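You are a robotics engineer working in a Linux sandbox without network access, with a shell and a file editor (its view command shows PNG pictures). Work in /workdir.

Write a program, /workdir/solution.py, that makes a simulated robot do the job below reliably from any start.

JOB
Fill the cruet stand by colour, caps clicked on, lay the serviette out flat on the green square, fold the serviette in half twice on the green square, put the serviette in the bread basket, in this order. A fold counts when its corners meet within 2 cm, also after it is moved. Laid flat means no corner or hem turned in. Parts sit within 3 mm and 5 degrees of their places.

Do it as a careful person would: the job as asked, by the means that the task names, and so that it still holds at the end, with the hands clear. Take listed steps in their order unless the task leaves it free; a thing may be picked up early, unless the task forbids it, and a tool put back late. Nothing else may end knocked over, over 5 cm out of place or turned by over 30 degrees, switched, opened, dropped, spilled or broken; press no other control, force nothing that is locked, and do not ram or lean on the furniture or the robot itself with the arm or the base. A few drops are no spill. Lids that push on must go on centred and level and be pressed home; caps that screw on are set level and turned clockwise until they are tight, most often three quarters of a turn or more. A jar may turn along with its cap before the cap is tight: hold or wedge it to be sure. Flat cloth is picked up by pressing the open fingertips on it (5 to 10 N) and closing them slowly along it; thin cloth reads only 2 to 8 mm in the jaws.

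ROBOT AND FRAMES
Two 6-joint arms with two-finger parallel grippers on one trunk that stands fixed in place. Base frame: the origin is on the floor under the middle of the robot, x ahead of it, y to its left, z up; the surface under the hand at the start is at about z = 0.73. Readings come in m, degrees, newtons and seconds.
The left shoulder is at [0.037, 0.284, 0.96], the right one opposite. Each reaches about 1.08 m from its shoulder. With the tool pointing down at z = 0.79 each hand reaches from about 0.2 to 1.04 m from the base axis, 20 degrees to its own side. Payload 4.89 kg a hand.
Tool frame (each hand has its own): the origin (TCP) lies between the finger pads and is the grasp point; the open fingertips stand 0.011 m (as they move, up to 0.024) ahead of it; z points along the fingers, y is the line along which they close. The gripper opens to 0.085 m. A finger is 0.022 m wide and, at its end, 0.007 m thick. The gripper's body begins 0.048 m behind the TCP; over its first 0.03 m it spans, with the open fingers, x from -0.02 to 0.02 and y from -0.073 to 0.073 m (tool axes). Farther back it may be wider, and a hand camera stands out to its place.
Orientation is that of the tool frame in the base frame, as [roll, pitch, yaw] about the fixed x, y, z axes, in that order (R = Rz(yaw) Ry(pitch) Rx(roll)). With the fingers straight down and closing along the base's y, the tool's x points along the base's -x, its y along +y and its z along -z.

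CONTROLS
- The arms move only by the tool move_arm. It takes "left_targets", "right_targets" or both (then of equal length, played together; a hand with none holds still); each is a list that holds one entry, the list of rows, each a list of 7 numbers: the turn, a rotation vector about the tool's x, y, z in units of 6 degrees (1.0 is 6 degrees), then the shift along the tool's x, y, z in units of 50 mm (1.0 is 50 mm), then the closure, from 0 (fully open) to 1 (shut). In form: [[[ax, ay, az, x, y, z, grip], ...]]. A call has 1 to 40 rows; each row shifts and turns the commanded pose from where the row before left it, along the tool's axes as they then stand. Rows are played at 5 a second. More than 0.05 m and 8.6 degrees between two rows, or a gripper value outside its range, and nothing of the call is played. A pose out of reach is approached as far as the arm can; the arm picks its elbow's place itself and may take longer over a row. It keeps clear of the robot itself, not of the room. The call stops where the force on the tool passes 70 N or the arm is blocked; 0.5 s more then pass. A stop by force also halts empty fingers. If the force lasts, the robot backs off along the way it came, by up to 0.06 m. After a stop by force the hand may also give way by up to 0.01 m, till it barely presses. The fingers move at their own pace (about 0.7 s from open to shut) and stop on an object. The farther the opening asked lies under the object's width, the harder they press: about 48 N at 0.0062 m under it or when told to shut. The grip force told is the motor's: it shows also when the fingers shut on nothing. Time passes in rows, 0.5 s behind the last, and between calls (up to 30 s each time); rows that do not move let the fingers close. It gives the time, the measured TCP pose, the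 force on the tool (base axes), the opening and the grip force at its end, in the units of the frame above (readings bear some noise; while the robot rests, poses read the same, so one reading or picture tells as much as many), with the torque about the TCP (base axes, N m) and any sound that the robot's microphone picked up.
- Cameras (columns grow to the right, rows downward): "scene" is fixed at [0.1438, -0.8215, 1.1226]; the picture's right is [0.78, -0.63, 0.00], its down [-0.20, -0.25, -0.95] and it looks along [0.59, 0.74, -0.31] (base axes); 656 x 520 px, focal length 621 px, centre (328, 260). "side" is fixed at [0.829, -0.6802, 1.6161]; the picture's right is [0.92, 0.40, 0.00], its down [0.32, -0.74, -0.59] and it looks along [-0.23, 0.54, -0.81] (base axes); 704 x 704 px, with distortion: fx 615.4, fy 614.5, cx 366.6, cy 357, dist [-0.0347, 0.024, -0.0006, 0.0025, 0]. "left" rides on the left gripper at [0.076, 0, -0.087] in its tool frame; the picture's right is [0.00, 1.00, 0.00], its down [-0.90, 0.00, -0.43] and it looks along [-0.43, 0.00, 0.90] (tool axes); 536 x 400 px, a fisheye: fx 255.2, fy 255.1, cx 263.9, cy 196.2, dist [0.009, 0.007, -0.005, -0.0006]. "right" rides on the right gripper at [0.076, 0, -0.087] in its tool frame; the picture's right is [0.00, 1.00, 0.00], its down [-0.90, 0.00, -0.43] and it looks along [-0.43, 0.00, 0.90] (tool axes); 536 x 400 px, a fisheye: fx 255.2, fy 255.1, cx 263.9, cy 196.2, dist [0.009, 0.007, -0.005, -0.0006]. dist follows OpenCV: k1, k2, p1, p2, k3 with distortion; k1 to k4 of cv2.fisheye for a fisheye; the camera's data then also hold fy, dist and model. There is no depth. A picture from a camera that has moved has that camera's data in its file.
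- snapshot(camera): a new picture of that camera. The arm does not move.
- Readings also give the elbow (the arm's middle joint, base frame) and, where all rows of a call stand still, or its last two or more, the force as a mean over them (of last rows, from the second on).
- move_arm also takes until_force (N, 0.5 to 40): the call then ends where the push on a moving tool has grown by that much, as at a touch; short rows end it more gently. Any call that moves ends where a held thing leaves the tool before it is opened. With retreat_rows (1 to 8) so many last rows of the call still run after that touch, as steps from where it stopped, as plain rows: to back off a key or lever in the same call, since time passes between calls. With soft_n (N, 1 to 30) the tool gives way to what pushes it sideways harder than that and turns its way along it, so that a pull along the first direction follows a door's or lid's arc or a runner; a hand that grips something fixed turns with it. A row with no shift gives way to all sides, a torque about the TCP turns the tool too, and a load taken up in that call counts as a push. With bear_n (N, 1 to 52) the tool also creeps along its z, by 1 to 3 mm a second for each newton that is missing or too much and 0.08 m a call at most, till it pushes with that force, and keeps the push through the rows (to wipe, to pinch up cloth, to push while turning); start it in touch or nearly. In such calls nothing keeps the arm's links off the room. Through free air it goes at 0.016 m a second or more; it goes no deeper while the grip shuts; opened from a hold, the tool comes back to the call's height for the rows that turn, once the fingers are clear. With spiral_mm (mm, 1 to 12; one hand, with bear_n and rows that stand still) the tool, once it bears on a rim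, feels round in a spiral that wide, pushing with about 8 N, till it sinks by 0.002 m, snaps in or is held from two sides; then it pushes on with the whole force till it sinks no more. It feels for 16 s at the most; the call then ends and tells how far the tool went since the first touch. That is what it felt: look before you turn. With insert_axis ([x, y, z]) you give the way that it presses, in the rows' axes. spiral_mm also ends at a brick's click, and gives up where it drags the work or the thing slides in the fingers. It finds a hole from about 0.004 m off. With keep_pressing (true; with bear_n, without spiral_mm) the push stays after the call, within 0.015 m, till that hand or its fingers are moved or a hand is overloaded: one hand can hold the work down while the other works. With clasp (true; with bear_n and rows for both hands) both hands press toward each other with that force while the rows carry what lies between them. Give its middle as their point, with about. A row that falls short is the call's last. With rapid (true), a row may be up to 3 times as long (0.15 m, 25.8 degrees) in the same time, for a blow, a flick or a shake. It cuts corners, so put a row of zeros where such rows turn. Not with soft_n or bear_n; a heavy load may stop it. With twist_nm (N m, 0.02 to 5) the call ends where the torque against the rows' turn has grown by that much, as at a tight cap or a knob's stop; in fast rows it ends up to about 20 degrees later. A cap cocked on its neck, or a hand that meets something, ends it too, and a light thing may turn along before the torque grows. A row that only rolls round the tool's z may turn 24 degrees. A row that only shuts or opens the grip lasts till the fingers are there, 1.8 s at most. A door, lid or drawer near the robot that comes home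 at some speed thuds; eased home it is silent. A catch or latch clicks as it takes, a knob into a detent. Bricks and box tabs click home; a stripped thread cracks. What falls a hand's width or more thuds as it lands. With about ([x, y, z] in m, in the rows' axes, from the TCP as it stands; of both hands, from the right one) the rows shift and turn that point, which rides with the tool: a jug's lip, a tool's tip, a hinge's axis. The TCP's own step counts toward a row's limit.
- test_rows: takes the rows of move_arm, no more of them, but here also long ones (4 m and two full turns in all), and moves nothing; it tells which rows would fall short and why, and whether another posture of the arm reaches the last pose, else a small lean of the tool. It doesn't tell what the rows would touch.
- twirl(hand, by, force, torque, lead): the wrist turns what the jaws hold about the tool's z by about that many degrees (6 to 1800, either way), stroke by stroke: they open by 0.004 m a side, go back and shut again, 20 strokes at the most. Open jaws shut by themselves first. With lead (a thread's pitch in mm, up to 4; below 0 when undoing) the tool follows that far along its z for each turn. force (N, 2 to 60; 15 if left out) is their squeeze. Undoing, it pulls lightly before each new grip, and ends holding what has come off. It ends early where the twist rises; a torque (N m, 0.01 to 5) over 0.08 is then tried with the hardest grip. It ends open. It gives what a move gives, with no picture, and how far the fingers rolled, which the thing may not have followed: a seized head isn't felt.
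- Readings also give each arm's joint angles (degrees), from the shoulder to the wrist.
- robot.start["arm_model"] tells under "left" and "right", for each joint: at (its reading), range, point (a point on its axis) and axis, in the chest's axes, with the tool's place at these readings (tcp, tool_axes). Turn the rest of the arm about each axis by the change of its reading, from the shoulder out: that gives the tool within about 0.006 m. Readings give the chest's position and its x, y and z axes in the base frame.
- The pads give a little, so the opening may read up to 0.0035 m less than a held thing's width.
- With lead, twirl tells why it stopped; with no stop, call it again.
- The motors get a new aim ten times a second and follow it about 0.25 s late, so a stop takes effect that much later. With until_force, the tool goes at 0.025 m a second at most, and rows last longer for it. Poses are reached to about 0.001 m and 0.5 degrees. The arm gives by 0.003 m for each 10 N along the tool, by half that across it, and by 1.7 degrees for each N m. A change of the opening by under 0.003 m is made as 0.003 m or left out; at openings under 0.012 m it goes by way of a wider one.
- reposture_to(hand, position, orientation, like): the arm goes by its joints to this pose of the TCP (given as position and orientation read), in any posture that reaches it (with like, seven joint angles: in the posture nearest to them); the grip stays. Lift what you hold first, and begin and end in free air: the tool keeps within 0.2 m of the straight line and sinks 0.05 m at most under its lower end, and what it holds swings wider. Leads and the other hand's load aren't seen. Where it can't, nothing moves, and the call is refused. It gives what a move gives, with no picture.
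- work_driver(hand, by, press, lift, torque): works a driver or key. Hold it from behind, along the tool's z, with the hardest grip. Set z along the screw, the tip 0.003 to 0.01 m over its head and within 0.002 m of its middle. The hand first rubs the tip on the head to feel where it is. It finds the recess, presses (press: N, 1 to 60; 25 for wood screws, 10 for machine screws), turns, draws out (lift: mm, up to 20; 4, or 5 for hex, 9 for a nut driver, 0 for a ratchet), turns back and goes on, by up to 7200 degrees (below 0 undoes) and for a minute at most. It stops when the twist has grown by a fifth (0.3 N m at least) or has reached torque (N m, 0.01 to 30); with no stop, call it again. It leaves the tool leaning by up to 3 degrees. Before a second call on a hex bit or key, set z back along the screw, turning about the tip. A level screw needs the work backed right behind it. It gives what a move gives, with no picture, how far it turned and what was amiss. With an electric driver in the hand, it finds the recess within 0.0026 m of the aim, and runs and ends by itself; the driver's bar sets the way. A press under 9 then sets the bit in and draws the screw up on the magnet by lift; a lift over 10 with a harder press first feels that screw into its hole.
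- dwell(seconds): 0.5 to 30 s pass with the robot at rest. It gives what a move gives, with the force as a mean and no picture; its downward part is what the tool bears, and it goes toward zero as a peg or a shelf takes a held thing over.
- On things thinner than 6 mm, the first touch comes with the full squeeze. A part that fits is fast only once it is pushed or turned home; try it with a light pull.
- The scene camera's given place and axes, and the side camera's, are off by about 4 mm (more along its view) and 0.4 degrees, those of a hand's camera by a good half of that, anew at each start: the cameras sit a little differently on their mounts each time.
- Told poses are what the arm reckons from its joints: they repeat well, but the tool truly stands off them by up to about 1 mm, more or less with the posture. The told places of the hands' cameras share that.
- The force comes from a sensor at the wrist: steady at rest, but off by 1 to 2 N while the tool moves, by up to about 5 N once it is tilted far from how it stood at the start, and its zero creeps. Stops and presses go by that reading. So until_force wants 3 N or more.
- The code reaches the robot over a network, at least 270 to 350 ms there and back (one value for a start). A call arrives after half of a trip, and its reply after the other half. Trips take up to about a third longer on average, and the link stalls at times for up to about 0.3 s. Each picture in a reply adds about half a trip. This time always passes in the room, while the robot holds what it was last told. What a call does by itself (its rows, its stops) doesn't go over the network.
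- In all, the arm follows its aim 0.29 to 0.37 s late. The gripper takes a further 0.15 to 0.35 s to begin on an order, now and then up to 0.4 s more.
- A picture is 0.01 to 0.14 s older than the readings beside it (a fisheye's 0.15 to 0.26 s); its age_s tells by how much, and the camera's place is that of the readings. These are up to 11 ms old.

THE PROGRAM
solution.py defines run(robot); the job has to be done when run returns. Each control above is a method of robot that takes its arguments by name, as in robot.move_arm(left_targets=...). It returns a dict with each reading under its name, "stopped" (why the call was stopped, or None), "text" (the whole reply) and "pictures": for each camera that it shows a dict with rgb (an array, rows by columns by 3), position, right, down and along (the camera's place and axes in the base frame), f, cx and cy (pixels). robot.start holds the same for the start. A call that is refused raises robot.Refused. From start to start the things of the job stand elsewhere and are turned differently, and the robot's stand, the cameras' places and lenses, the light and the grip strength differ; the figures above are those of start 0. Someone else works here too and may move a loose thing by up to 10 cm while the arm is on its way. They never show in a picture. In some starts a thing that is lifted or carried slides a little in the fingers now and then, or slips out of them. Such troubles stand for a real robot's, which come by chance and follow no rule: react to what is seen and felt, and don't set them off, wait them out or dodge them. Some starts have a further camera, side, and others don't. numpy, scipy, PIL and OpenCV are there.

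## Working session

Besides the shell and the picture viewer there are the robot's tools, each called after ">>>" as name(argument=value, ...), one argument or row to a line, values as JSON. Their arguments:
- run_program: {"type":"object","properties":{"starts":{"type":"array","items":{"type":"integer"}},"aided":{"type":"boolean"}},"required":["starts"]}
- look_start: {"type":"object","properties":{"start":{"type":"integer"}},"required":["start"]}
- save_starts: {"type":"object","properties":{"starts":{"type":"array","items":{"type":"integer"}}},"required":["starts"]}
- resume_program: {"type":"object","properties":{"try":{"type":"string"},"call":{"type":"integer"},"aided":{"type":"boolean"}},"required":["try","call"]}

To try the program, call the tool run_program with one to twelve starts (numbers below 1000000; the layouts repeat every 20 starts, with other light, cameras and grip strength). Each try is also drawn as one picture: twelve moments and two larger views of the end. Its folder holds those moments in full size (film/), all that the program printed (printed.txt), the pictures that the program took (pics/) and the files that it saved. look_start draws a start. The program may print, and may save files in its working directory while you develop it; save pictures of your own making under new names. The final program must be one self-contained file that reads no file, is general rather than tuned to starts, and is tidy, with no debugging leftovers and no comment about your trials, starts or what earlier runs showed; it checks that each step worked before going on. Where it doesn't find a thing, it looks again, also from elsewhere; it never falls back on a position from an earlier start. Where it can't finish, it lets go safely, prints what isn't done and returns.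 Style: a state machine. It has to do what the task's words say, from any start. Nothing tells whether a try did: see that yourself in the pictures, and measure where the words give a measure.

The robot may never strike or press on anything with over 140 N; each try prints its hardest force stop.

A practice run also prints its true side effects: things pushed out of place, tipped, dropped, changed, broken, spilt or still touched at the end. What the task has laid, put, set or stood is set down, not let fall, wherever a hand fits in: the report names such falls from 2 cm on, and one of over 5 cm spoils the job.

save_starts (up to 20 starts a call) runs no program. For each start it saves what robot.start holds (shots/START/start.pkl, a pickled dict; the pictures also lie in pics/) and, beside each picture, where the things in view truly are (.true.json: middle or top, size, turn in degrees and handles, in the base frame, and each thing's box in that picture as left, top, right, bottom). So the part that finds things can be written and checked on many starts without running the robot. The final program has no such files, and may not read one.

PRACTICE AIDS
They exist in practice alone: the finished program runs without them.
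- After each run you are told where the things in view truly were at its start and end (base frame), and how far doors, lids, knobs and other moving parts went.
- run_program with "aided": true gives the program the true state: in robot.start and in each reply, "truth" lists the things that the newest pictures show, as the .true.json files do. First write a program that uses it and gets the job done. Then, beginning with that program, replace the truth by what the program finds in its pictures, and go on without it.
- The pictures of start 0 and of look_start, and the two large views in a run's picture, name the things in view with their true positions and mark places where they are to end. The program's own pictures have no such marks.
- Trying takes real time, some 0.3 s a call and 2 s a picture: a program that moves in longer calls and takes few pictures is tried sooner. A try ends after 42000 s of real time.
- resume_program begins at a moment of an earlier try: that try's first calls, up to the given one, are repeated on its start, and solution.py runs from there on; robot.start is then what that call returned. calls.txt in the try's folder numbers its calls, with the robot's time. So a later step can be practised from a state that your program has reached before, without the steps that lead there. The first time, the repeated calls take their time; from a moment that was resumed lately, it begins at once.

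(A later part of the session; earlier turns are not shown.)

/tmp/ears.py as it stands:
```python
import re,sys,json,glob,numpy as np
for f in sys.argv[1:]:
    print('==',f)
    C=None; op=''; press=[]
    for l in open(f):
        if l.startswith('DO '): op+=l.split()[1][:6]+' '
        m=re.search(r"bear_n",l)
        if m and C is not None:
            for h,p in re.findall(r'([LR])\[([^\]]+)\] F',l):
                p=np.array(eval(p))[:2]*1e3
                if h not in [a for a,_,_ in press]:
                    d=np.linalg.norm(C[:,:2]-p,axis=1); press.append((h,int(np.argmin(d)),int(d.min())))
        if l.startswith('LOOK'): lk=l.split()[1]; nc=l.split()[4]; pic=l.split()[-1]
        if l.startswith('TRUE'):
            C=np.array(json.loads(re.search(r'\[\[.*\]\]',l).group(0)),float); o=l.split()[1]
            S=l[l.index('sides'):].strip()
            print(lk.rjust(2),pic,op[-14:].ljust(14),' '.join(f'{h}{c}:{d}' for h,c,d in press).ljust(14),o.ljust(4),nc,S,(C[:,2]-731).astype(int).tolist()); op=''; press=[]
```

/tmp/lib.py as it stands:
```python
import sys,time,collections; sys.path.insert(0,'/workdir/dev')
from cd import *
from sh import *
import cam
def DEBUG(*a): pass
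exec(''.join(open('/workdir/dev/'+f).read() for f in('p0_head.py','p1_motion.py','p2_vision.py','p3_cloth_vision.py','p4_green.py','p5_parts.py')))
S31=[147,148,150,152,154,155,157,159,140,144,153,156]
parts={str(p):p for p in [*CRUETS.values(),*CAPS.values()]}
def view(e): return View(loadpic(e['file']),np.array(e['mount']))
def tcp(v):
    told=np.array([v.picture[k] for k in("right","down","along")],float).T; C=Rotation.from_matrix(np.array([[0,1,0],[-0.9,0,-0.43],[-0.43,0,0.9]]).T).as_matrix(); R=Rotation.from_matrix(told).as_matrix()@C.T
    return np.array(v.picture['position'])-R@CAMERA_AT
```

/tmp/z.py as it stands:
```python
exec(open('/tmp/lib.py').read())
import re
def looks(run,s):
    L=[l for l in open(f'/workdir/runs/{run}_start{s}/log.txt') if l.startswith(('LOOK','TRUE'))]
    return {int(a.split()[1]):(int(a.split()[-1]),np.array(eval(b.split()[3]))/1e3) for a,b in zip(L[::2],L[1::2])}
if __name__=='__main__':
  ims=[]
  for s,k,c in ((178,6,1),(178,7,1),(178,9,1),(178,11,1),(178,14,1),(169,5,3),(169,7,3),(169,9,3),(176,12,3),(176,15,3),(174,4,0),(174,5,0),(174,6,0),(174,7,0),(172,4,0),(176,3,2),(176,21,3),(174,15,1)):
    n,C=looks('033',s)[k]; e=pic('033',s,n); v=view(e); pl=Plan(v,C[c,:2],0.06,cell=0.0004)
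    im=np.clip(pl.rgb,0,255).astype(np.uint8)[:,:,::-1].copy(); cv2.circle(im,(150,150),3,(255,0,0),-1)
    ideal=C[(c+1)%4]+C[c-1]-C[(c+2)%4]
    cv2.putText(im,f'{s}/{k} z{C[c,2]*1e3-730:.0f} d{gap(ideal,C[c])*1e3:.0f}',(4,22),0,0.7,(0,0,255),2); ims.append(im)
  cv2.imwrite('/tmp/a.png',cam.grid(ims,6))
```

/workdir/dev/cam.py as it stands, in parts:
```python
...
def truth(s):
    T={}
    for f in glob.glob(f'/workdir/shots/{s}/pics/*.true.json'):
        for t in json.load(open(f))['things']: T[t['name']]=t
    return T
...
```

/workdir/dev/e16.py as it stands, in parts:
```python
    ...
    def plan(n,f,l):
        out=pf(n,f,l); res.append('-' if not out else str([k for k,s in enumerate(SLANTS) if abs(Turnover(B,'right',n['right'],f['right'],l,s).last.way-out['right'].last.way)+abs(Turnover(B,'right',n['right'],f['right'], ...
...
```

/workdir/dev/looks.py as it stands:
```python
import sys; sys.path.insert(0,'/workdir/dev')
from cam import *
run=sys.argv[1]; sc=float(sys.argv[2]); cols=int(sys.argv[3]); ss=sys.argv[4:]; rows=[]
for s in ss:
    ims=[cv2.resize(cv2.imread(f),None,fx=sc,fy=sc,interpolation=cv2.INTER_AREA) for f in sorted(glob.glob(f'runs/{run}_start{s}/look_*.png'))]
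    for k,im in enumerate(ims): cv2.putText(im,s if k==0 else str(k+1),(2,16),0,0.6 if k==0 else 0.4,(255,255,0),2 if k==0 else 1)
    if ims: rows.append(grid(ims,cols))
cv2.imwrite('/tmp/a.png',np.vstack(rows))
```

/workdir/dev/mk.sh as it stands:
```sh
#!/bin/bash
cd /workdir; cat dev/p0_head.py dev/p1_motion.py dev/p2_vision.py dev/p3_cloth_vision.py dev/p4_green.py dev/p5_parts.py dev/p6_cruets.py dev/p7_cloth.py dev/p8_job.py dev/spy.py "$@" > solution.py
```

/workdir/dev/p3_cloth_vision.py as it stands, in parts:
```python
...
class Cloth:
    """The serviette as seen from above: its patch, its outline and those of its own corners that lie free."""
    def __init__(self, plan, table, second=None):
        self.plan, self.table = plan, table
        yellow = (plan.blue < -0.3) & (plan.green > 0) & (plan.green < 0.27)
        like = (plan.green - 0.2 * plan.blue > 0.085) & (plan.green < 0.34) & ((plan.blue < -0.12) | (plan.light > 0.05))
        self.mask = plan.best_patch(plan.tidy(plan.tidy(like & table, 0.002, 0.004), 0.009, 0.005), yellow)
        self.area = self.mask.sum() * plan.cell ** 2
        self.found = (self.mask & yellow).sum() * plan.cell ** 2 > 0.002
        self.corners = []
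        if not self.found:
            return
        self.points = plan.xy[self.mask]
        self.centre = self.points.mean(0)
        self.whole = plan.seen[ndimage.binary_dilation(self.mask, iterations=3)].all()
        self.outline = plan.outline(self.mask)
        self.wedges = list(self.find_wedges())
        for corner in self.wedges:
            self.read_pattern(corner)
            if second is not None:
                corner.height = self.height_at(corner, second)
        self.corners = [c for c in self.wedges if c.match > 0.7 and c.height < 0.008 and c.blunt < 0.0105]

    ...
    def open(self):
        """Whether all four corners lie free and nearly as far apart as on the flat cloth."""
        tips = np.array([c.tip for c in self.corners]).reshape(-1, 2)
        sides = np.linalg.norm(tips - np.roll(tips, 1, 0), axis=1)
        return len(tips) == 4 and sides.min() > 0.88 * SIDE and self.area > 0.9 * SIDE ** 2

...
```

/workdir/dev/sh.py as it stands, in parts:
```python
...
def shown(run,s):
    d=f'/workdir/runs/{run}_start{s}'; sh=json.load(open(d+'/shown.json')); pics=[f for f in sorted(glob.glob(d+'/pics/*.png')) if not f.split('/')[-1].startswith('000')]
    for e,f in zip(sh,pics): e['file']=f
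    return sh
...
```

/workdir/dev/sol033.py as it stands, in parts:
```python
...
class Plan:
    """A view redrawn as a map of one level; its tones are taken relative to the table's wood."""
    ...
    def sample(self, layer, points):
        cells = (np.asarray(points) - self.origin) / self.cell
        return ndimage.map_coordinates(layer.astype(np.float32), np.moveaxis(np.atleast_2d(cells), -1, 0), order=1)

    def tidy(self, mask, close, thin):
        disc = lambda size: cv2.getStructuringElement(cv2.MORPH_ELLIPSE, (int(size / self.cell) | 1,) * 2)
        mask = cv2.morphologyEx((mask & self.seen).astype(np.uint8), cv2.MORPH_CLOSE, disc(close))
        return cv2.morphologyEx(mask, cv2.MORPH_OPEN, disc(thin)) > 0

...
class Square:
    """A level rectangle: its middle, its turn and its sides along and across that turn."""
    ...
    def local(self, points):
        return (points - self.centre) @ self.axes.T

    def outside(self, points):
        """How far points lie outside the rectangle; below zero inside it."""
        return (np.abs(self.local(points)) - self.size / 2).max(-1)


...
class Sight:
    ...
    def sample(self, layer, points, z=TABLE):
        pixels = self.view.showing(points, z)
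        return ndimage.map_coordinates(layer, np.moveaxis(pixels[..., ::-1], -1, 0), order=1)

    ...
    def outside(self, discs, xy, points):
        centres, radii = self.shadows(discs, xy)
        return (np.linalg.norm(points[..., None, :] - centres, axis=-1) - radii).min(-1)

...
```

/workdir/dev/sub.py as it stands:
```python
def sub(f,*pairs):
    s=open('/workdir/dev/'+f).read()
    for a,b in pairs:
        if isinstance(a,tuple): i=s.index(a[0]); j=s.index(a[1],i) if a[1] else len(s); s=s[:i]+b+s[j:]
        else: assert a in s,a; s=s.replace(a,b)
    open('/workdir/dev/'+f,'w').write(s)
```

```bash
cd /workdir; python - <<'EOF'
import json
sh=json.load(open('runs/048_start214/shown.json'))
last=None
for e in sh:
    t=e['truth'].get('pepper cap')
    if t and t!=last: print(e['n'],e['state'],t)
    last=t
EOF
```

```text
3 survey {'centre': [0.464, -0.33, 0.739], 'yaw': -164.0, 'tilt': 0, 'foot_top_z': [0.73, 0.748]}
151 find_stand {'centre': [0.533, -0.449, 0.739], 'yaw': -112.0, 'tilt': 180, 'foot_top_z': [0.73, 0.748]}
171 place_part {'centre': [0.574, -0.542, 0.774], 'yaw': -91.0, 'tilt': 180, 'foot_top_z': [0.765, 0.783]}
173 place_part {'centre': [0.648, -0.573, 0.814], 'yaw': -84.0, 'tilt': 180, 'foot_top_z': [0.805, 0.823]}
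192 take_stock {'centre': [0.776, -0.048, 0.739], 'yaw': -75.0, 'tilt': 180, 'foot_top_z': [0.73, 0.748]}
210 place_part {'centre': [0.722, -0.45, 0.795], 'yaw': -98.0, 'tilt': 178, 'foot_top_z': [0.785, 0.805]}
212 place_part {'centre': [0.648, -0.572, 0.818], 'yaw': -106.0, 'tilt': 178, 'foot_top_z': [0.808, 0.827]}
231 take_stock {'centre': [0.777, -0.046, 0.739], 'yaw': -112.0, 'tilt': 180, 'foot_top_z': [0.73, 0.748]}
```

```bash
cd /workdir; sed -n '294,310p;351,367p' runs/048_start214/log.txt | cut -c1-260; echo; grep -A17 "DO turn_upright" runs/048_start210/log.txt | cut -c1-220; python - <<'EOF'
import json
for s in (210,204):
  sh=json.load(open(f'runs/048_start{s}/shown.json'))
  last={}
  for e in sh:
    for k,t in e['truth'].items():
        if 'cap' in k and t.get('tilt',0)>30 and t!=last.get(k): print(s,e['n'],e['state'],k,t)
        last[k]=t
EOF
```

```text
STATE turn_over  call 176
DO turn_upright call 176
#177 t1885 c441.9 mv   R[0.6493, -0.5171, 0.8476] F[-0.3, 0.4, 0.8] w0.0316
#178 t1904 c447.8 mv   R[0.7814, -0.03, 0.7899] F[0.1, 0.6, 1.1] w0.0316
#179 t1916 c451.3 mv {'until_force': 4} stopped in row 14 (right hand): touch R[0.7809, -0.0303, 0.758] F[0.1, 0.4, 1.6] w0.0316
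#180 t1920 c452.9 mv   R[0.7809, -0.0303, 0.7581] F[0.4, 0.6, 1.0] w0.0423
#181 t1928 c456.1 mv   R[0.7824, -0.0405, 0.7674] F[1.0, 1.4, -1.1] w0.0423 the right forearm leant on something, up to 56 N hardest press of base, trunk or arm so far: 55 N
#182 t1938 c458.0 mv   R[0.7823, -0.0409, 0.7675] F[1.0, 1.1, -0.8] w0.0307 the right forearm leant on something, up to 62 N hardest press of base, trunk or arm so far: 61 N
#183 t1953 c461.6 mv   R[0.7778, -0.0144, 0.7633] F[-0.1, 0.7, 2.0] w0.0299 the right forearm leant on something, up to 61 N hardest press of base, trunk or arm so far: 61 N
#184 t1958 c463.1 mv {'until_force': 4} stopped in row 3 (right hand): touch R[0.7772, -0.0142, 0.7612] F[-0.6, 0.5, 2.2] w0.0299 hardest press of base, trunk or arm so far: 61 N
#185 t1963 c464.6 mv   R[0.7773, -0.0143, 0.7612] F[0.1, 0.7, 1.3] w0.0415 hardest press of base, trunk or arm so far: 61 N
#186 t1979 c469.8 mv  stopped in row 16 (right hand): the arm was blocked (forearm on something outside); the commanded pose is now the measured one R[0.7849, -0.0498, 0.7826] F[0.7, 1.5, -1.3] w0.0415 the right forearm leant on something, up to 76 N hardest p
#187 t1984 c471.6 mv   R[0.7848, -0.0494, 0.783] F[1.0, 1.3, -0.9] w0.0 hardest press of base, trunk or arm so far: 74 N stops so far: 1
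#188 t1997 c475.3 mv   R[0.7733, -0.0256, 0.7748] F[0.0, 0.5, 1.4] w0.0 hardest press of base, trunk or arm so far: 74 N stops so far: 1
#189 t2002 c477.2 mv   R[0.7734, -0.0256, 0.7749] F[0.3, 0.6, 1.3] w0.0484 hardest press of base, trunk or arm so far: 74 N stops so far: 1
#190 t2007 c478.7 mv   R[0.7737, -0.0255, 0.8094] F[0.1, 0.8, 1.5] w0.0484 hardest press of base, trunk or arm so far: 74 N stops so far: 1
STATE take_stock  call 190
STATE turn_over  call 215
DO turn_upright call 215
#216 t2323 c553.9 mv   R[0.6502, -0.5177, 0.8441] F[0.4, 0.4, 0.6] w0.0316 hardest press of base, trunk or arm so far: 74 N stops so far: 1
#217 t2346 c559.7 mv   R[0.7799, -0.0304, 0.7915] F[0.2, 0.6, 1.4] w0.0316 hardest press of base, trunk or arm so far: 74 N stops so far: 1
#218 t2359 c563.5 mv {'until_force': 4} stopped in row 14 (right hand): touch R[0.7798, -0.0306, 0.7548] F[0.2, 0.2, 1.9] w0.0316 hardest press of base, trunk or arm so far: 74 N stops so far: 1
#219 t2364 c565.1 mv   R[0.7798, -0.0306, 0.7548] F[0.3, 0.7, 1.1] w0.042 hardest press of base, trunk or arm so far: 74 N stops so far: 1
#220 t2371 c568.3 mv   R[0.7825, -0.0404, 0.7672] F[0.7, 1.1, -0.9] w0.042 the right forearm leant on something, up to 57 N hardest press of base, trunk or arm so far: 74 N stops so far: 1
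#221 t2379 c570.6 mv   R[0.7819, -0.0403, 0.7665] F[1.8, 1.0, 1.5] w0.0304 the right forearm leant on something, up to 58 N hardest press of base, trunk or arm so far: 74 N stops so far: 1
#222 t2393 c574.2 mv   R[0.7774, -0.0146, 0.7644] F[0.5, 0.7, 2.0] w0.0296 the right forearm leant on something, up to 49 N hardest press of base, trunk or arm so far: 74 N stops so far: 1
#223 t2398 c575.6 mv {'until_force': 4} stopped in row 3 (right hand): touch R[0.7774, -0.0145, 0.7643] F[0.4, 0.4, 2.0] w0.0296 hardest press of base, trunk or arm so far: 74 N stops so far: 1
#224 t2402 c577.2 mv   R[0.7771, -0.0156, 0.7643] F[0.4, 1.1, 1.5] w0.0423 hardest press of base, trunk or arm so far: 74 N stops so far: 1
#225 t2417 c582.3 mv  stopped in row 16 (right hand): the arm was blocked (forearm on something outside); the commanded pose is now the measured one R[0.7849, -0.0492, 0.7819] F[0.5, 0.8, -1.0] w0.0423 the right forearm leant on something, up to 72 N hardest p
#226 t2422 c584.1 mv   R[0.785, -0.0493, 0.7821] F[0.7, 1.0, -1.0] w0.0 hardest press of base, trunk or arm so far: 74 N stops so far: 2
#227 t2436 c587.9 mv   R[0.7736, -0.0257, 0.7747] F[0.0, 0.9, 1.8] w0.0 hardest press of base, trunk or arm so far: 74 N stops so far: 2
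#228 t2442 c589.7 mv   R[0.7735, -0.0254, 0.7749] F[0.0, 0.9, 1.5] w0.0484 hardest press of base, trunk or arm so far: 74 N stops so far: 2
#229 t2447 c591.1 mv   R[0.7731, -0.0253, 0.8103] F[0.1, 1.0, 1.2] w0.0484 hardest press of base, trunk or arm so far: 74 N stops so far: 2
STATE take_stock  call 229

DO turn_upright call 184
#185 t1825 c433.2 mv   R[0.6999, -0.4515, 0.8467] F[0.5, 0.2, -0.9] w0.0313
#186 t1839 c437.8 mv   R[0.8484, -0.1892, 0.792] F[0.3, 0.0, -0.8] w0.0313
#187 t1851 c441.8 mv {'until_force': 4} stopped in row 15 (right hand): touch R[0.8481, -0.1891, 0.7552] F[-0.4, -0.2, 1.0] w0.0313
#188 t1855 c443.3 mv   R[0.848, -0.1891, 0.7552] F[-0.1, 0.1, 0.3] w0.0423
#189 t1864 c447.4 mv   R[0.8487, -0.2019, 0.7545] F[0.1, -0.8, -1.4] w0.0423
#190 t1871 c450.0 mv   R[0.8497, -0.2028, 0.7555] F[0.4, -0.4, -1.8] w0.0313
#191 t1883 c453.6 mv   R[0.849, -0.1727, 0.7755] F[-0.1, 0.9, -0.1] w0.0313
#192 t1891 c455.9 mv {'until_force': 4} stopped in row 7 (right hand): touch R[0.8484, -0.1726, 0.7602] F[0.4, 0.8, 1.2] w0.0313
#193 t1895 c457.4 mv   R[0.8484, -0.1726, 0.7601] F[0.2, 1.0, 0.6] w0.0423
#194 t1904 c461.6 mv   R[0.8486, -0.2013, 0.756] F[0.1, -0.7, -2.4] w0.0423
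#195 t1910 c463.9 mv   R[0.8486, -0.2014, 0.7557] F[-0.2, -1.0, -2.2] w0.0313
#196 t1922 c467.5 mv   R[0.8478, -0.1716, 0.7756] F[0.1, 0.3, -0.1] w0.0313
#197 t1931 c470.2 mv {'until_force': 4} stopped in row 8 (right hand): touch R[0.8476, -0.172, 0.7543] F[-0.3, 0.9, 1.2] w0.0313
#198 t1935 c471.8 mv   R[0.8476, -0.172, 0.7543] F[-0.2, 1.3, 0.0] w0.0423
#199 t1938 c473.3 mv   R[0.8475, -0.1373, 0.8034] F[-0.6, 0.6, -0.3] w0.0423
STATE pick_part salt cap call 199
DO pick call 199
210 159 find_stand salt cap {'centre': [0.621, -0.526, 0.739], 'yaw': -6.0, 'tilt': 180, 'foot_top_z': [0.73, 0.748]}
210 179 place_part salt cap {'centre': [0.614, -0.512, 0.774], 'yaw': -37.0, 'tilt': 180, 'foot_top_z': [0.765, 0.783]}
210 181 place_part salt cap {'centre': [0.701, -0.504, 0.814], 'yaw': -57.0, 'tilt': 180, 'foot_top_z': [0.805, 0.823]}
204 144 find_stand salt cap {'centre': [0.485, -0.444, 0.739], 'yaw': -56.0, 'tilt': 180, 'foot_top_z': [0.73, 0.748]}
204 164 place_part salt cap {'centre': [0.511, -0.326, 0.772], 'yaw': 9.0, 'tilt': 180, 'foot_top_z': [0.763, 0.781]}
204 166 place_part salt cap {'centre': [0.6, -0.307, 0.814], 'yaw': 11.0, 'tilt': 180, 'foot_top_z': [0.805, 0.823]}
```

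```bash
cd /workdir; python dev/looks.py 048 0.62 6 216 >/dev/null; python /tmp/ears.py runs/048_start216/log.txt; grep -h "leant\|blocked" runs/048_start*/log.txt | wc -l;  grep -l "leant\|blocked" runs/0[34]*_start*/log.txt
```

```text
== runs/048_start216/log.txt
 1 154 ick pick pick                 0.31 1 sides [105, 87, 165, 156] diags 196 157 [0, 0, 0, 0]
 2 163 tease          L0:26          0.39 1 sides [158, 94, 162, 183] diags 212 200 [0, 0, 0, 0]
 3 172 tease          L2:19          0.48 1 sides [192, 112, 219, 202] diags 276 233 [0, 1, 0, 0]
 4 181 tease          L2:21          0.5  1 sides [209, 111, 210, 211] diags 276 240 [0, 1, 0, 0]
 5 190 tease          L0:12          0.68 1 sides [232, 203, 224, 220] diags 329 292 [0, 1, 0, 0]
 6 199 tease          L2:20          0.7  2 sides [226, 179, 240, 229] diags 325 291 [0, 0, 0, 0]
 7 217 lift_a         L3:34 R2:23    0.73 1 sides [161, 237, 279, 232] diags 318 314 [0, 0, 0, 1]
 8 226 tease          L2:14          0.76 3 sides [195, 230, 289, 231] diags 374 278 [0, 0, 0, 1]
 9 244 lift_a         L0:33 R1:24    0.79 2 sides [258, 230, 285, 236] diags 385 328 [0, 0, 0, 0]
10 253 spin           L3:25 R1:33    0.84 3 sides [258, 235, 285, 286] diags 407 341 [0, 0, 0, 0]
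11 262 spin           L2:68 R0:62    0.85 3 sides [267, 230, 286, 285] diags 410 340 [0, 0, 0, 0]
12 275 strip          L3:15 R1:77    0.87 3 sides [272, 232, 286, 289] diags 410 349 [0, 0, 0, 0]
13 288 strip          L1:21 R3:36    0.88 2 sides [280, 234, 286, 287] diags 407 360 [0, 0, 0, 0]
14 303 strip          L1:22 R3:33    0.9  2 sides [290, 236, 286, 287] diags 406 369 [0, 0, 0, 0]
15 319 strip          L3:41 R1:18    0.9  3 sides [291, 235, 286, 282] diags 401 372 [0, 0, 0, 0]
16 337 lift_a         L3:31 R0:33    0.92 3 sides [285, 231, 270, 287] diags 408 346 [3, 0, 0, 0]
17 347 spin           L3:62 R1:34    0.95 4 sides [291, 240, 269, 289] diags 413 353 [0, 0, 0, 0]
18 356 square         L3:21 R0:20    0.96 3 sides [294, 246, 270, 293] diags 416 360 [0, 0, 0, 0]
19 365 spin           L0:78 R2:73    0.97 4 sides [291, 246, 269, 292] diags 416 356 [0, 0, 0, 0]
20 374 square         L0:21 R1:11    0.97 4 sides [294, 245, 272, 292] diags 416 360 [0, 0, 0, 0]
21 383 square         L0:21 R1:8     0.97 3 sides [295, 248, 267, 291] diags 417 357 [0, 0, 0, 0]
22 399 strip          L1:19 R3:71    0.99 3 sides [295, 291, 296, 293] diags 416 414 [0, 0, 0, 0]
23 415 strip          L3:80 R1:35    0.99 3 sides [295, 291, 295, 293] diags 416 414 [0, 0, 0, 0]
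24 430 strip          L1:29 R3:76    0.99 4 sides [294, 291, 295, 293] diags 416 414 [0, 0, 0, 0]
25 439 square         L0:22 R1:22    0.98 4 sides [295, 289, 289, 293] diags 412 413 [2, 0, 0, 0]
26 465 to_edg         L1:45 R2:43    0.94 4 sides [296, 281, 289, 285] diags 409 405 [2, -20, -16, 0]
27 479 fold                          0.5  2 sides [296, 13, 282, 7] diags 291 287 [1, 10, 5, 0]
28 535 turn_h         L1:23 R2:126   0.51 2 sides [297, 13, 284, 7] diags 293 289 [0, 10, 5, 0]
29 544 to_edg         L2:139 R2:35   0.51 3 sides [287, 13, 283, 11] diags 291 280 [0, 10, -5, -15]
8
runs/033_start172/log.txt
runs/048_start214/log.txt
```

View /tmp/a.png

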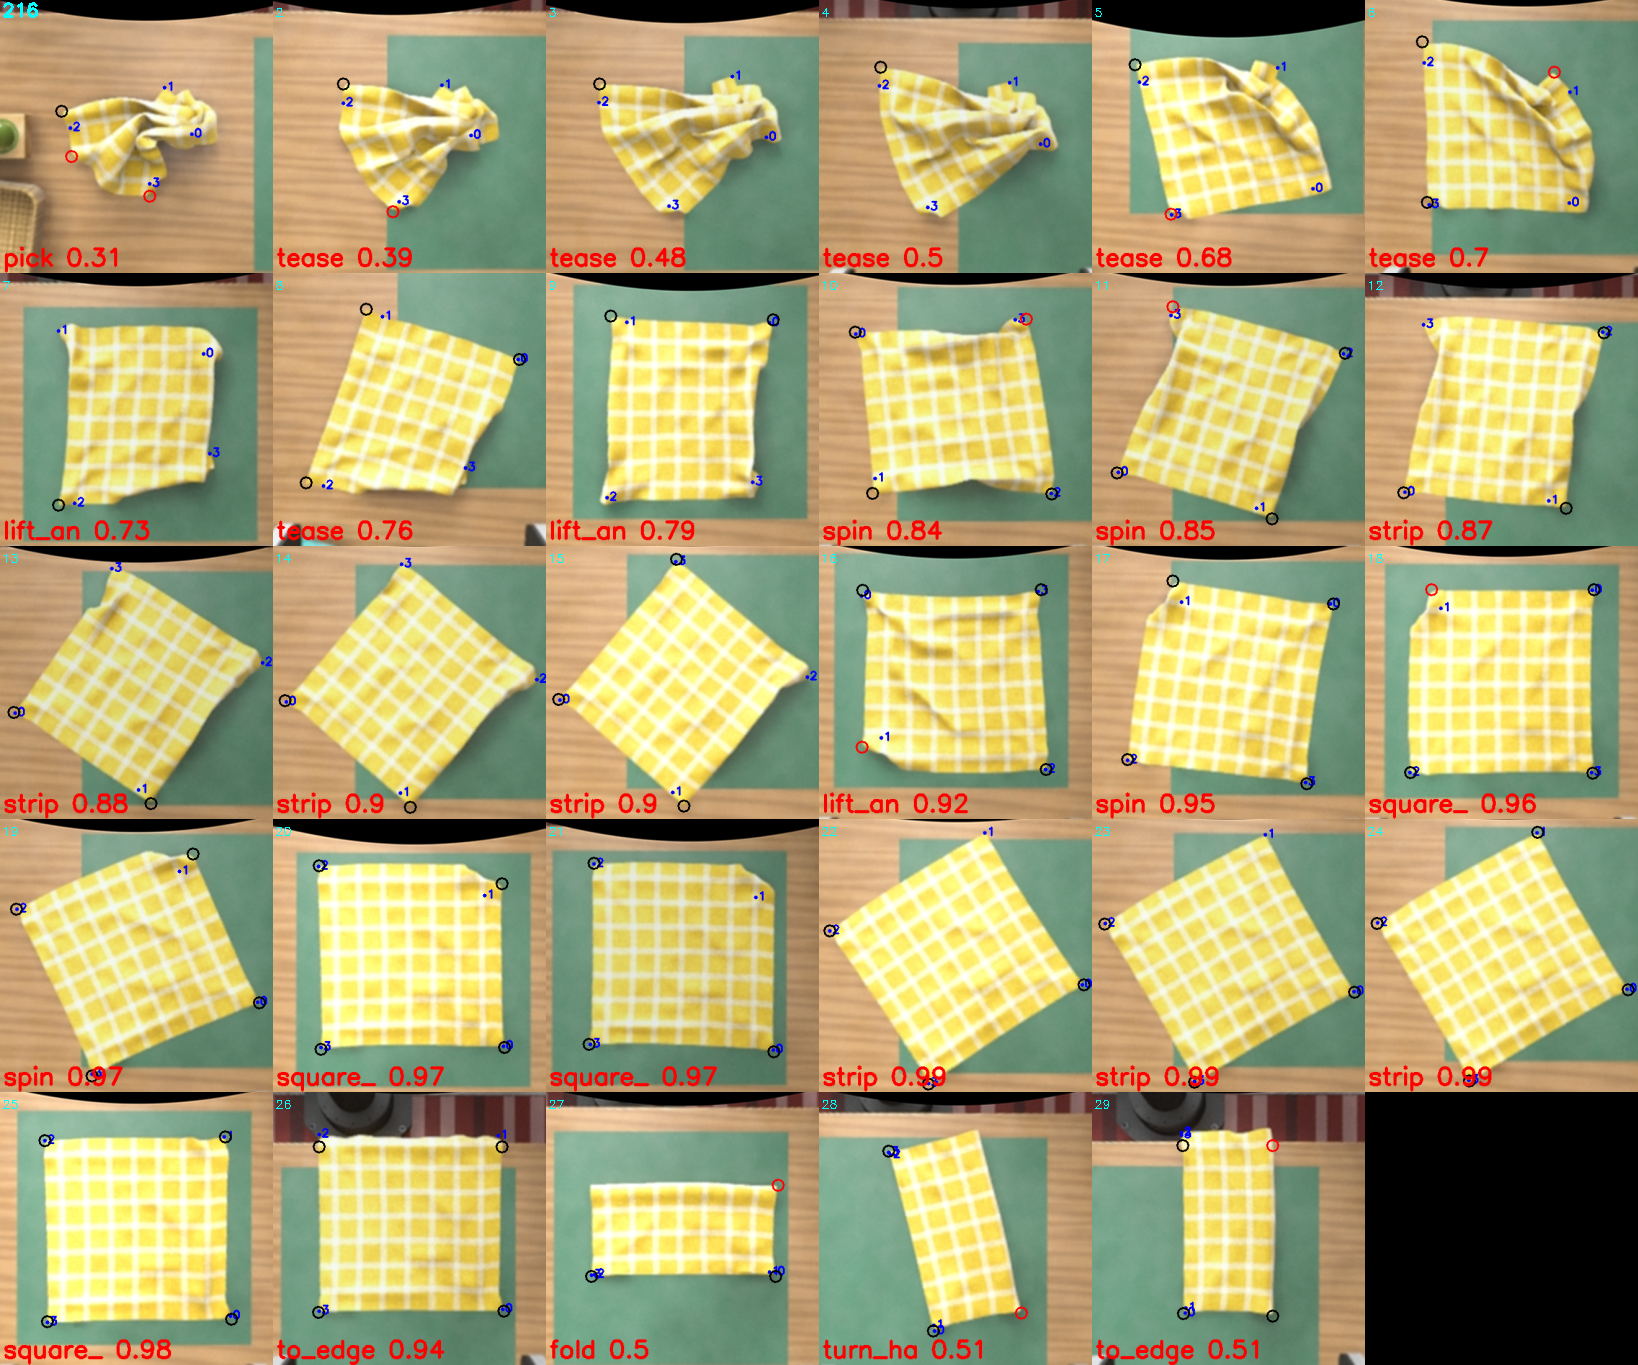

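```bash
cd /workdir; grep -B3 -A1 "leant\|blocked" runs/033_start172/log.txt | cut -c1-330 | head -20; cat /tmp/m.py; cat dev/sh.py
```

```text
#512 t6048 c1156.2 mv {'until_force': 3} stopped in row 7 (right hand): touch L[0.5393, 0.3597, 1.1077] F[-0.5, -2.1, -0.8] w0.002 R[0.5376, 0.144, 1.1088] F[-0.2, 2.5, 0.2] w0.0015
#513 t6112 c1161.9 mv   L[0.7915, 0.3564, 0.7613] F[-0.6, -5.0, 0.2] w0.002 R[0.7819, 0.1543, 0.7576] F[-2.3, 5.9, -0.3] w0.0015 left hand out of reach, approached as far as the arm can: row 23 (row 23: the arm would meet the other arm; short by 0.005 m and 0.0 degrees)
#514 t6132 c1163.7 mv {'bear_n': 4}  L[0.7922, 0.3566, 0.7562] F[-1.2, -5.8, 2.4] w0.002 R[0.7816, 0.1544, 0.757] F[-2.5, 6.8, -0.6] w0.0015
#515 t6158 c1165.4 mv {'bear_n': 4}  L[0.7924, 0.3565, 0.7558] F[-1.3, -5.2, 3.5] w0.002 R[0.7815, 0.1542, 0.7566] F[-2.3, 7.4, 0.2] w0.0015 the right wrist leant on something, up to 6 N
#516 t6185 c1167.2 mv {'bear_n': 4}  L[0.7927, 0.357, 0.7559] F[-1.2, -6.1, 2.7] w0.002 R[0.7815, 0.1545, 0.7566] F[-2.5, 7.2, 0.2] w0.0015 the left forearm leant on something, up to 12 N
#517 t6220 c1170.0 mv   L[0.8093, 0.3754, 0.7514] F[-2.0, -1.7, 5.8] w0.0545 R[0.8012, 0.1344, 0.7557] F[-2.2, 1.3, -0.5] w0.0545 the left forearm leant on something, up to 12 N
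#518 t6233 c1171.6 mv   L[0.8092, 0.3755, 0.7888] F[-1.1, -0.4, -0.4] w0.0545 R[0.8003, 0.1335, 0.7958] F[-1.9, 1.1, -0.6] w0.0545
exec(open('/tmp/z.py').read().split("if __name__")[0])
ims=[]; run=sys.argv[1]
for a in sys.argv[2:]:
    s,k=map(int,a.split('/')); G=np.array(cam.truth(s%20)['green square']['top'][:2]); green=Square(G,0,(0.38,0.38))
    n,C=looks(run,s)[k]; v=view(pic(run,s,n)); pl=Plan(v,C[:,:2].mean(0),0.25); cl=Cloth(pl,green.local(pl.xy)[...,0]>-0.23+0.006)
    im=np.clip(pl.rgb,0,255).astype(np.uint8)[:,:,::-1].copy(); px=lambda q:tuple(map(int,((np.asarray(q)[:2]-pl.origin)/pl.cell)[::-1].round()))
    for q in cl.outline: im[px(q)[::-1]]=(0,0,255)
    for q in C: cv2.circle(im,px(q),2,(255,0,0),-1)
    cv2.putText(im,a,(4,20),0,0.7,(0,0,255),2); ims.append(im)
cv2.imwrite('/tmp/a.png',cam.grid(ims,min(len(ims),4)))
import sys,json,glob; sys.path.insert(0,'/workdir/dev'); sys.path.insert(0,'/workdir')
from cam import *
def shown(run,s):
    d=f'/workdir/runs/{run}_start{s}'; sh=json.load(open(d+'/shown.json')); pics=[f for f in sorted(glob.glob(d+'/pics/*.png')) if not f.split('/')[-1].startswith('000')]
    for e,f in zip(sh,pics): e['file']=f
    return sh
def pic(run,s,n): return [e for e in shown(run,s) if e['n']>=n][0]
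```

```bash
cd /workdir; sed -i "s|if not f.split('/')\[-1\].startswith('000')\]|if not f.split('/')[-1].startswith('000') and 'scene' not in f]|" dev/sh.py; cat >> /tmp/m.py <<'EOF'
EOF
sed -i 's|    cv2.putText(im,a,|    print(a,[(round(w.match,2),round(w.blunt*1e3,1),np.round(w.margins,3).tolist()) for w in cl.wedges]); cv2.putText(im,a,|' /tmp/m.py; python /tmp/m.py 048 216/22 216/23 216/28 216/13
```

```text
216/22 [(np.float64(0.89), np.float64(3.5), [0.026, 0.024]), (np.float64(0.86), np.float64(4.8), [0.034, 0.024]), (np.float64(0.92), np.float64(3.3), [0.033, 0.034])]
216/23 [(np.float64(0.88), np.float64(3.2), [0.026, 0.024]), (np.float64(0.87), np.float64(4.2), [0.034, 0.024]), (np.float64(0.92), np.float64(3.6), [0.033, 0.034]), (np.float64(0.08), np.float64(3.0), [0.02, 0.026])]
216/28 [(np.float64(0.9), np.float64(1.8), [0.026, 0.026]), (np.float64(0.9), np.float64(4.0), [0.034, 0.026]), (np.float64(0.6), np.float64(4.9), [0.036, 0.034]), (np.float64(0.45), np.float64(5.7), [0.026, 0.036])]
216/13 [(np.float64(0.48), np.float64(9.7), [0.036, 0.032]), (np.float64(0.87), np.float64(5.5), [0.033, 0.034]), (np.float64(0.91), np.float64(4.2), [0.032, 0.036]), (np.float64(0.5), np.float64(7.3), [0.026, 0.02])]
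```

View /tmp/a.png

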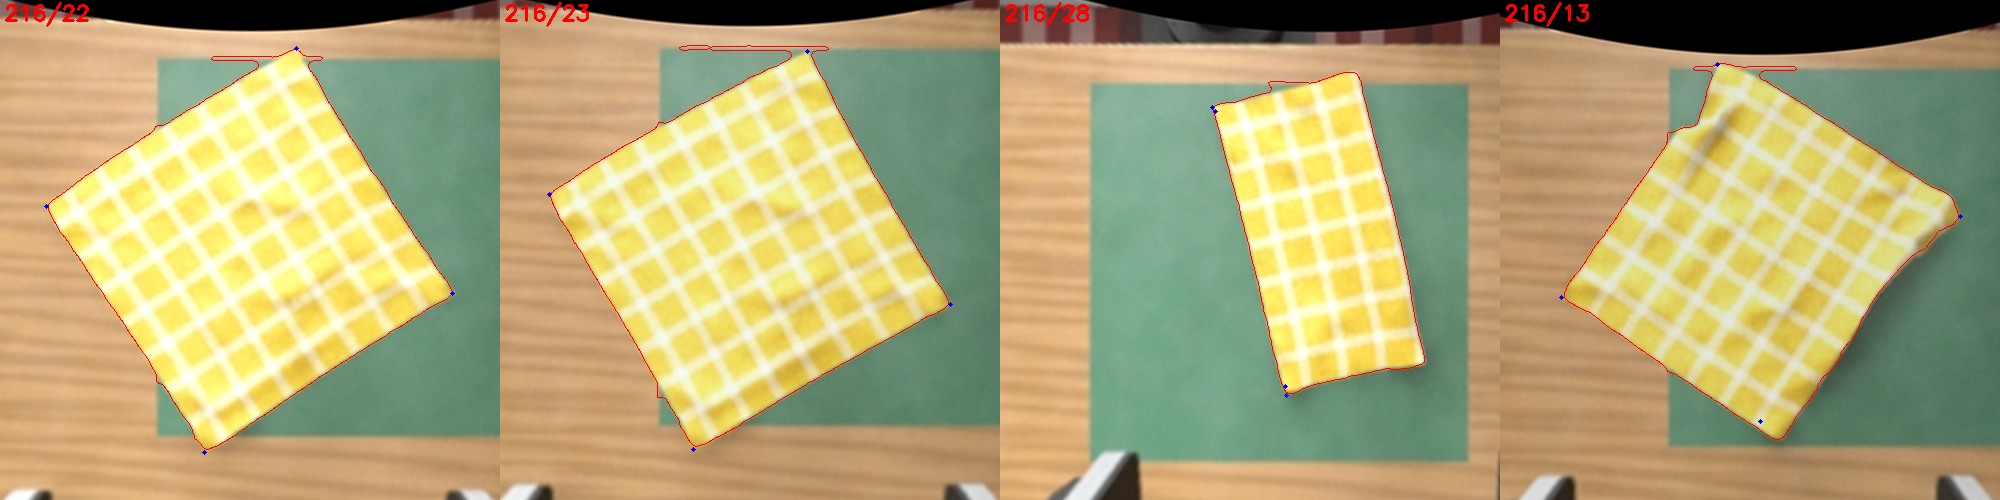

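```bash
cd /workdir; cat > /tmp/b1.py <<'EOF'
exec(open('/tmp/z.py').read().split("if __name__")[0])
import glob
for run in ('045','048'):
  for d in sorted(glob.glob(f'/workdir/runs/{run}_start*')):
    s=int(d.split('start')[-1]); G=np.array(cam.truth(s%20)['green square']['top'][:2]); green=Square(G,0,(0.38,0.38)); LK=looks(run,s)
    A=[];W=[];B=[]
    for k in list(LK)[1:12:2]:
        n,C=LK[k]; v=view(pic(run,s,n)); pl=Plan(v,(C[:,:2].min(0)+C[:,:2].max(0))/2,0.32); cl=Cloth(pl,green.local(pl.xy)[...,0]>-0.23+0.006)
        yellow=(pl.blue<-0.3)&(pl.green>0)&(pl.green<0.27)
        far=ndimage.distance_transform_edt(~pl.tidy(yellow,0.002,0.004))>15
        mix=(pl.green-0.2*pl.blue>0.085)&(pl.green<0.34)&pl.seen
        band=(np.abs(green.outside(pl.xy))<0.006)&far&mix
        A+=list(pl.light[band]); B+=list(pl.blue[band])
        ins=ndimage.distance_transform_edt(cl.mask); W+=list(pl.light[(ins>2)&(ins<8)&(pl.blue>-0.12)&~far&(np.abs(green.outside(pl.xy))>0.008)])
    if A: print(run,s,'band light',np.percentile(A,(50,90,99,100)).round(2),'blue',np.percentile(B,(0,1,50)).round(2),'white light',np.percentile(W,(1,5,25,50)).round(2) if W else None)
EOF
python /tmp/b1.py
```

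```text
045 180 band light [-0.03  0.04  0.09  0.17] blue [-0.02  0.03  0.09] white light [0.16 0.23 0.32 0.37]
045 181 band light [-0.05  0.12  0.46  0.49] blue [-0.35 -0.17  0.08] white light [-0.07  0.09  0.3   0.37]
045 182 band light [0.02 0.13 0.2  0.23] blue [0.01 0.04 0.09] white light [0.09 0.22 0.4  0.45]
045 183 band light [-0.    0.11  0.18  0.22] blue [0.01 0.04 0.09] white light [0.18 0.25 0.35 0.42]
045 184 band light [-0.02  0.07  0.13  0.55] blue [-0.04  0.03  0.09] white light [0.12 0.19 0.32 0.4 ]
045 185 band light [-0.02  0.05  0.09  0.15] blue [0.02 0.04 0.09] white light [0.16 0.25 0.33 0.37]
045 186 band light [0.04 0.16 0.23 0.67] blue [-0.06  0.02  0.09] white light [0.14 0.28 0.39 0.47]
045 187 band light [-0.01  0.07  0.11  0.46] blue [-0.25  0.03  0.09] white light [0.2  0.3  0.38 0.42]
045 189 band light [0.   0.16 0.22 0.46] blue [-0.2   0.03  0.09] white light [0.12 0.23 0.35 0.43]
045 192 band light [-0.01  0.3   0.33  0.33] blue [-0.27 -0.17  0.09] white light [0.21 0.25 0.29 0.31]
045 194 band light [-0.03  0.05  0.1   0.13] blue [0.02 0.04 0.09] white light [0.14 0.21 0.32 0.38]
045 196 band light [-0.    0.39  0.44  0.55] blue [-0.53 -0.4   0.09] white light [0.08 0.22 0.39 0.45]
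048 202 band light [0.04 0.15 0.22 0.26] blue [0.01 0.04 0.09] white light [0.05 0.17 0.37 0.46]
048 204 band light [-0.02  0.1   0.16  0.22] blue [0.02 0.04 0.09] white light [0.09 0.18 0.33 0.44]
048 208 band light [-0.03  0.07  0.12  0.16] blue [0.02 0.04 0.1 ] white light [0.16 0.25 0.33 0.39]
048 210 band light [-0.02  0.05  0.09  0.14] blue [-0.02  0.03  0.09] white light [0.21 0.27 0.36 0.39]
048 213 band light [-0.    0.1   0.16  0.2 ] blue [0.02 0.04 0.09] white light [0.09 0.22 0.35 0.38]
048 215 band light [-0.03  0.04  0.08  0.13] blue [-0.02  0.03  0.09] white light [0.19 0.25 0.32 0.36]
048 216 band light [-0.03  0.16  0.51  0.52] blue [-0.32 -0.21  0.08] white light [-0.01  0.09  0.32  0.41]
048 217 band light [0.04 0.2  0.31 0.62] blue [-0.26  0.02  0.1 ] white light [0.11 0.23 0.39 0.47]
048 218 band light [-0.06  0.11  0.45  0.46] blue [-0.64 -0.5   0.09] white light [0.08 0.19 0.34 0.42]
048 219 band light [-0.01  0.12  0.19  0.24] blue [-0.02  0.02  0.08] white light [0.15 0.26 0.38 0.45]
```

```bash
cd /workdir; python - <<'EOF'
import sys; sys.path.insert(0,'dev')
from sub import sub
sub('p3_cloth_vision.py',
 ('''        like = (plan.green - 0.2 * plan.blue > 0.085) & (plan.green < 0.34) & ((plan.blue < -0.12) | (plan.light > 0.05))
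''','''        near = lambda mask: ndimage.maximum_filter(mask, int(0.013 / plan.cell) | 1)
        border = near(plan.green > 0.38) & near((np.abs(plan.green) < 0.05) & (np.abs(plan.blue) < 0.1))
        white = plan.light > np.where(border, 0.24, 0.05)
        like = (plan.green - 0.2 * plan.blue > 0.085) & (plan.green < 0.34) & ((plan.blue < -0.12) | white)
'''))
EOF
python /tmp/m.py 048 216/22 216/23 216/28 216/13 | cut -c1-250; python /tmp/reg.py 045 048 > /tmp/reg2.txt; grep "DIFF\|NOT" /tmp/reg2.txt; grep '^F 2 turn' /tmp/reg2.txt | awk '{print $6,$12,$13}' | tr '\n' ';'
```

```text
216/22 [(np.float64(0.89), np.float64(3.4), [0.026, 0.024]), (np.float64(0.86), np.float64(4.7), [0.034, 0.024]), (np.float64(0.92), np.float64(3.3), [0.033, 0.034])]
216/23 [(np.float64(0.88), np.float64(3.2), [0.026, 0.024]), (np.float64(0.87), np.float64(4.1), [0.034, 0.024]), (np.float64(0.92), np.float64(3.6), [0.033, 0.034]), (np.float64(0.08), np.float64(2.5), [0.02, 0.026])]
216/28 [(np.float64(0.9), np.float64(1.8), [0.026, 0.026]), (np.float64(0.9), np.float64(4.0), [0.034, 0.026]), (np.float64(0.6), np.float64(4.9), [0.036, 0.034]), (np.float64(0.49), np.float64(4.4), [0.026, 0.036])]
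216/13 [(np.float64(0.48), np.float64(9.7), [0.036, 0.032]), (np.float64(0.87), np.float64(5.6), [0.033, 0.034]), (np.float64(0.91), np.float64(4.2), [0.032, 0.036]), (np.float64(0.5), np.float64(7.3), [0.026, 0.02])]
DIFF 045 181 2 tease (2, False, False, False, False) (1, 0, 0, 0, 0)
DIFF 045 181 15 strip (4, True, True, False, False) (3, 0, 0, 0, 0)
DIFF 045 182 5 square_ (3, False, False, False, False) (4, 1, 1, 0, 0)
DIFF 045 183 11 into_ba (1, False, False, False, False) (1, 0, 0, 0, 1)
DIFF 045 184 12 square_ (4, True, False, False, False) (4, 1, 1, 0, 0)
DIFF 045 196 1 heap (2, False, False, False, False) (1, 0, 0, 0, 0)
DIFF 045 196 10 spin (4, False, False, False, False) (3, 0, 0, 0, 0)
DIFF 045 196 19 turn_ha (4, False, False, False, False) (4, 0, 0, 1, 0)
DIFF 048 204 6 lift_an (1, False, False, False, False) (2, 0, 0, 0, 0)
DIFF 048 208 1 pick (0, False, False, False, False) (1, 0, 0, 0, 0)
DIFF 048 216 11 spin (3, False, False, False, False) (4, 0, 0, 0, 0)
DIFF 048 216 29 to_edge (3, False, False, False, False) (2, 0, 0, 0, 0)
DIFF 048 217 10 square_ (3, False, False, False, False) (4, 1, 1, 0, 0)
DIFF 048 217 18 corners (0, False, False, False, False) (1, 0, 0, 0, 0)
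DIFF 048 218 3 lift_an (2, False, False, False, False) (1, 0, 0, 0, 0)
DIFF 048 219 14 into_ba (3, False, False, False, True) (2, 0, 0, 0, 1)
180 -4 3;181 -3 3;182 -4 5;183 -3 4;184 -6 7;185 -2 2;186 -2 4;187 -2 3;189 -3 6;192 -2 3;194 -3 3;196 -3 11;202 -3 6;204 -4 4;208 -3 4;210 -2 3;213 -2 4;215 -3 4;216 -3 12;217 -3 6;218 -3 4;219 -2 2;
```

View /tmp/a.png

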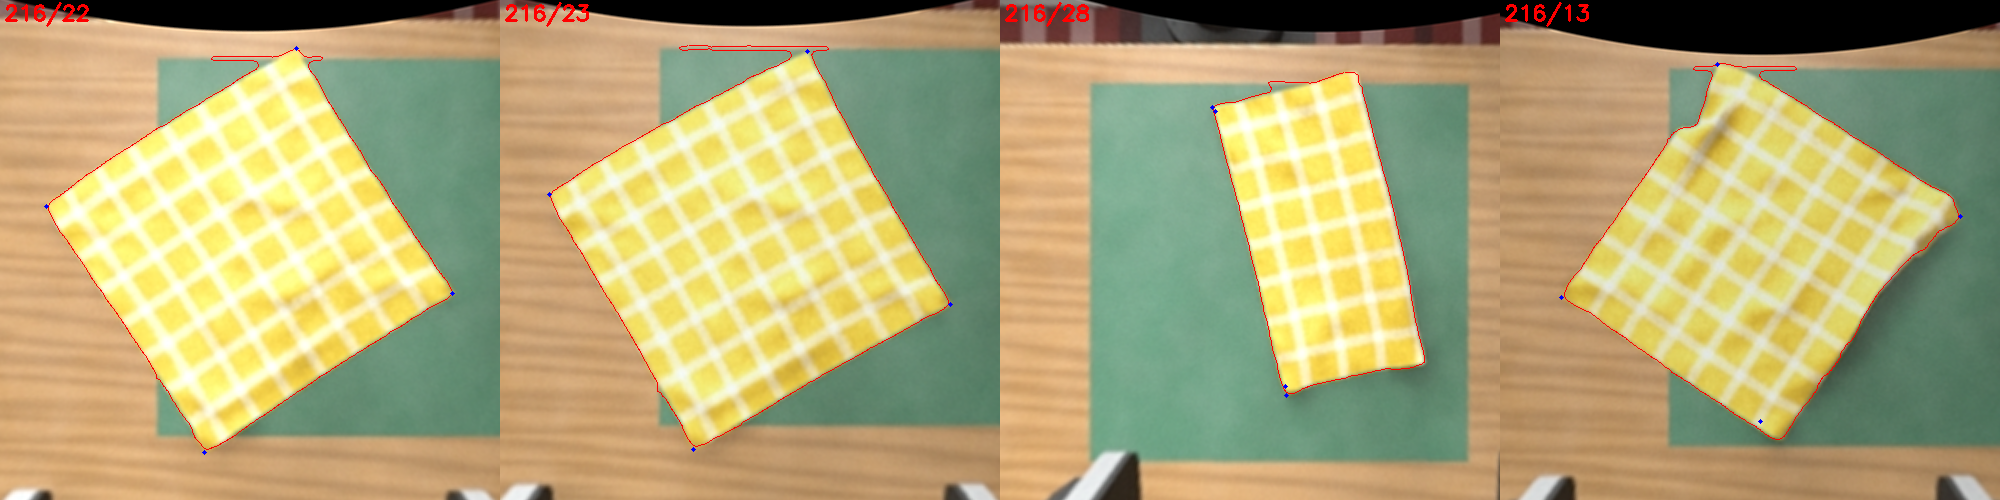

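```bash
cd /workdir; cat > /tmp/b2.py <<'EOF'
exec(open('/tmp/z.py').read().split("if __name__")[0])
np.set_printoptions(linewidth=200,suppress=True,precision=2)
for run,s,k in (('048',216,23),('045',196,19),('048',217,10)):
    G=np.array(cam.truth(s%20)['green square']['top'][:2]); n,C=looks(run,s)[k]; v=view(pic(run,s,n)); pl=Plan(v,C[:,:2].mean(0),0.3)
    pts=np.array([G+[-0.19+d,-0.12] for d in np.arange(-0.012,0.012,0.0015)])
    print(v.wood)
    for t in (pl.green,pl.blue,pl.light): print(pl.sample(t,pts))
    print(pl.sample(pl.rgb[...,0],pts).round())
EOF
python /tmp/b2.py
```

```text
[-0.23 -0.35  5.  ]
[0.07 0.07 0.06 0.06 0.06 0.07 0.09 0.12 0.17 0.24 0.32 0.39 0.44 0.46 0.47 0.47]
[0.13 0.13 0.13 0.13 0.12 0.13 0.13 0.14 0.16 0.17 0.19 0.19 0.2  0.21 0.21 0.21]
[0.23 0.24 0.25 0.25 0.25 0.25 0.24 0.23 0.2  0.16 0.13 0.11 0.11 0.12 0.12 0.13]
[217. 220. 223. 222. 222. 221. 218. 208. 190. 168. 149. 136. 130. 129. 128. 129.]
[-0.29 -0.39  5.  ]
[0.06 0.06 0.06 0.06 0.06 0.06 0.07 0.11 0.17 0.26 0.36 0.45 0.49 0.5  0.49 0.5 ]
[0.13 0.12 0.12 0.12 0.11 0.12 0.13 0.14 0.15 0.16 0.17 0.19 0.2  0.21 0.21 0.21]
[0.23 0.24 0.25 0.26 0.26 0.25 0.25 0.24 0.22 0.17 0.14 0.13 0.14 0.14 0.14 0.14]
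[233. 234. 236. 239. 240. 238. 236. 228. 208. 178. 150. 136. 136. 138. 137. 136.]
[-0.23 -0.36  4.87]
[0.06 0.06 0.05 0.04 0.04 0.06 0.09 0.15 0.25 0.36 0.46 0.52 0.54 0.54 0.53 0.53]
[0.12 0.12 0.12 0.12 0.12 0.12 0.13 0.14 0.14 0.16 0.17 0.19 0.2  0.21 0.21 0.21]
[0.28 0.28 0.28 0.27 0.27 0.27 0.27 0.24 0.19 0.14 0.14 0.15 0.16 0.15 0.15 0.15]
[201. 202. 202. 202. 201. 200. 195. 179. 150. 124. 111. 108. 108. 106. 109. 108.]
```

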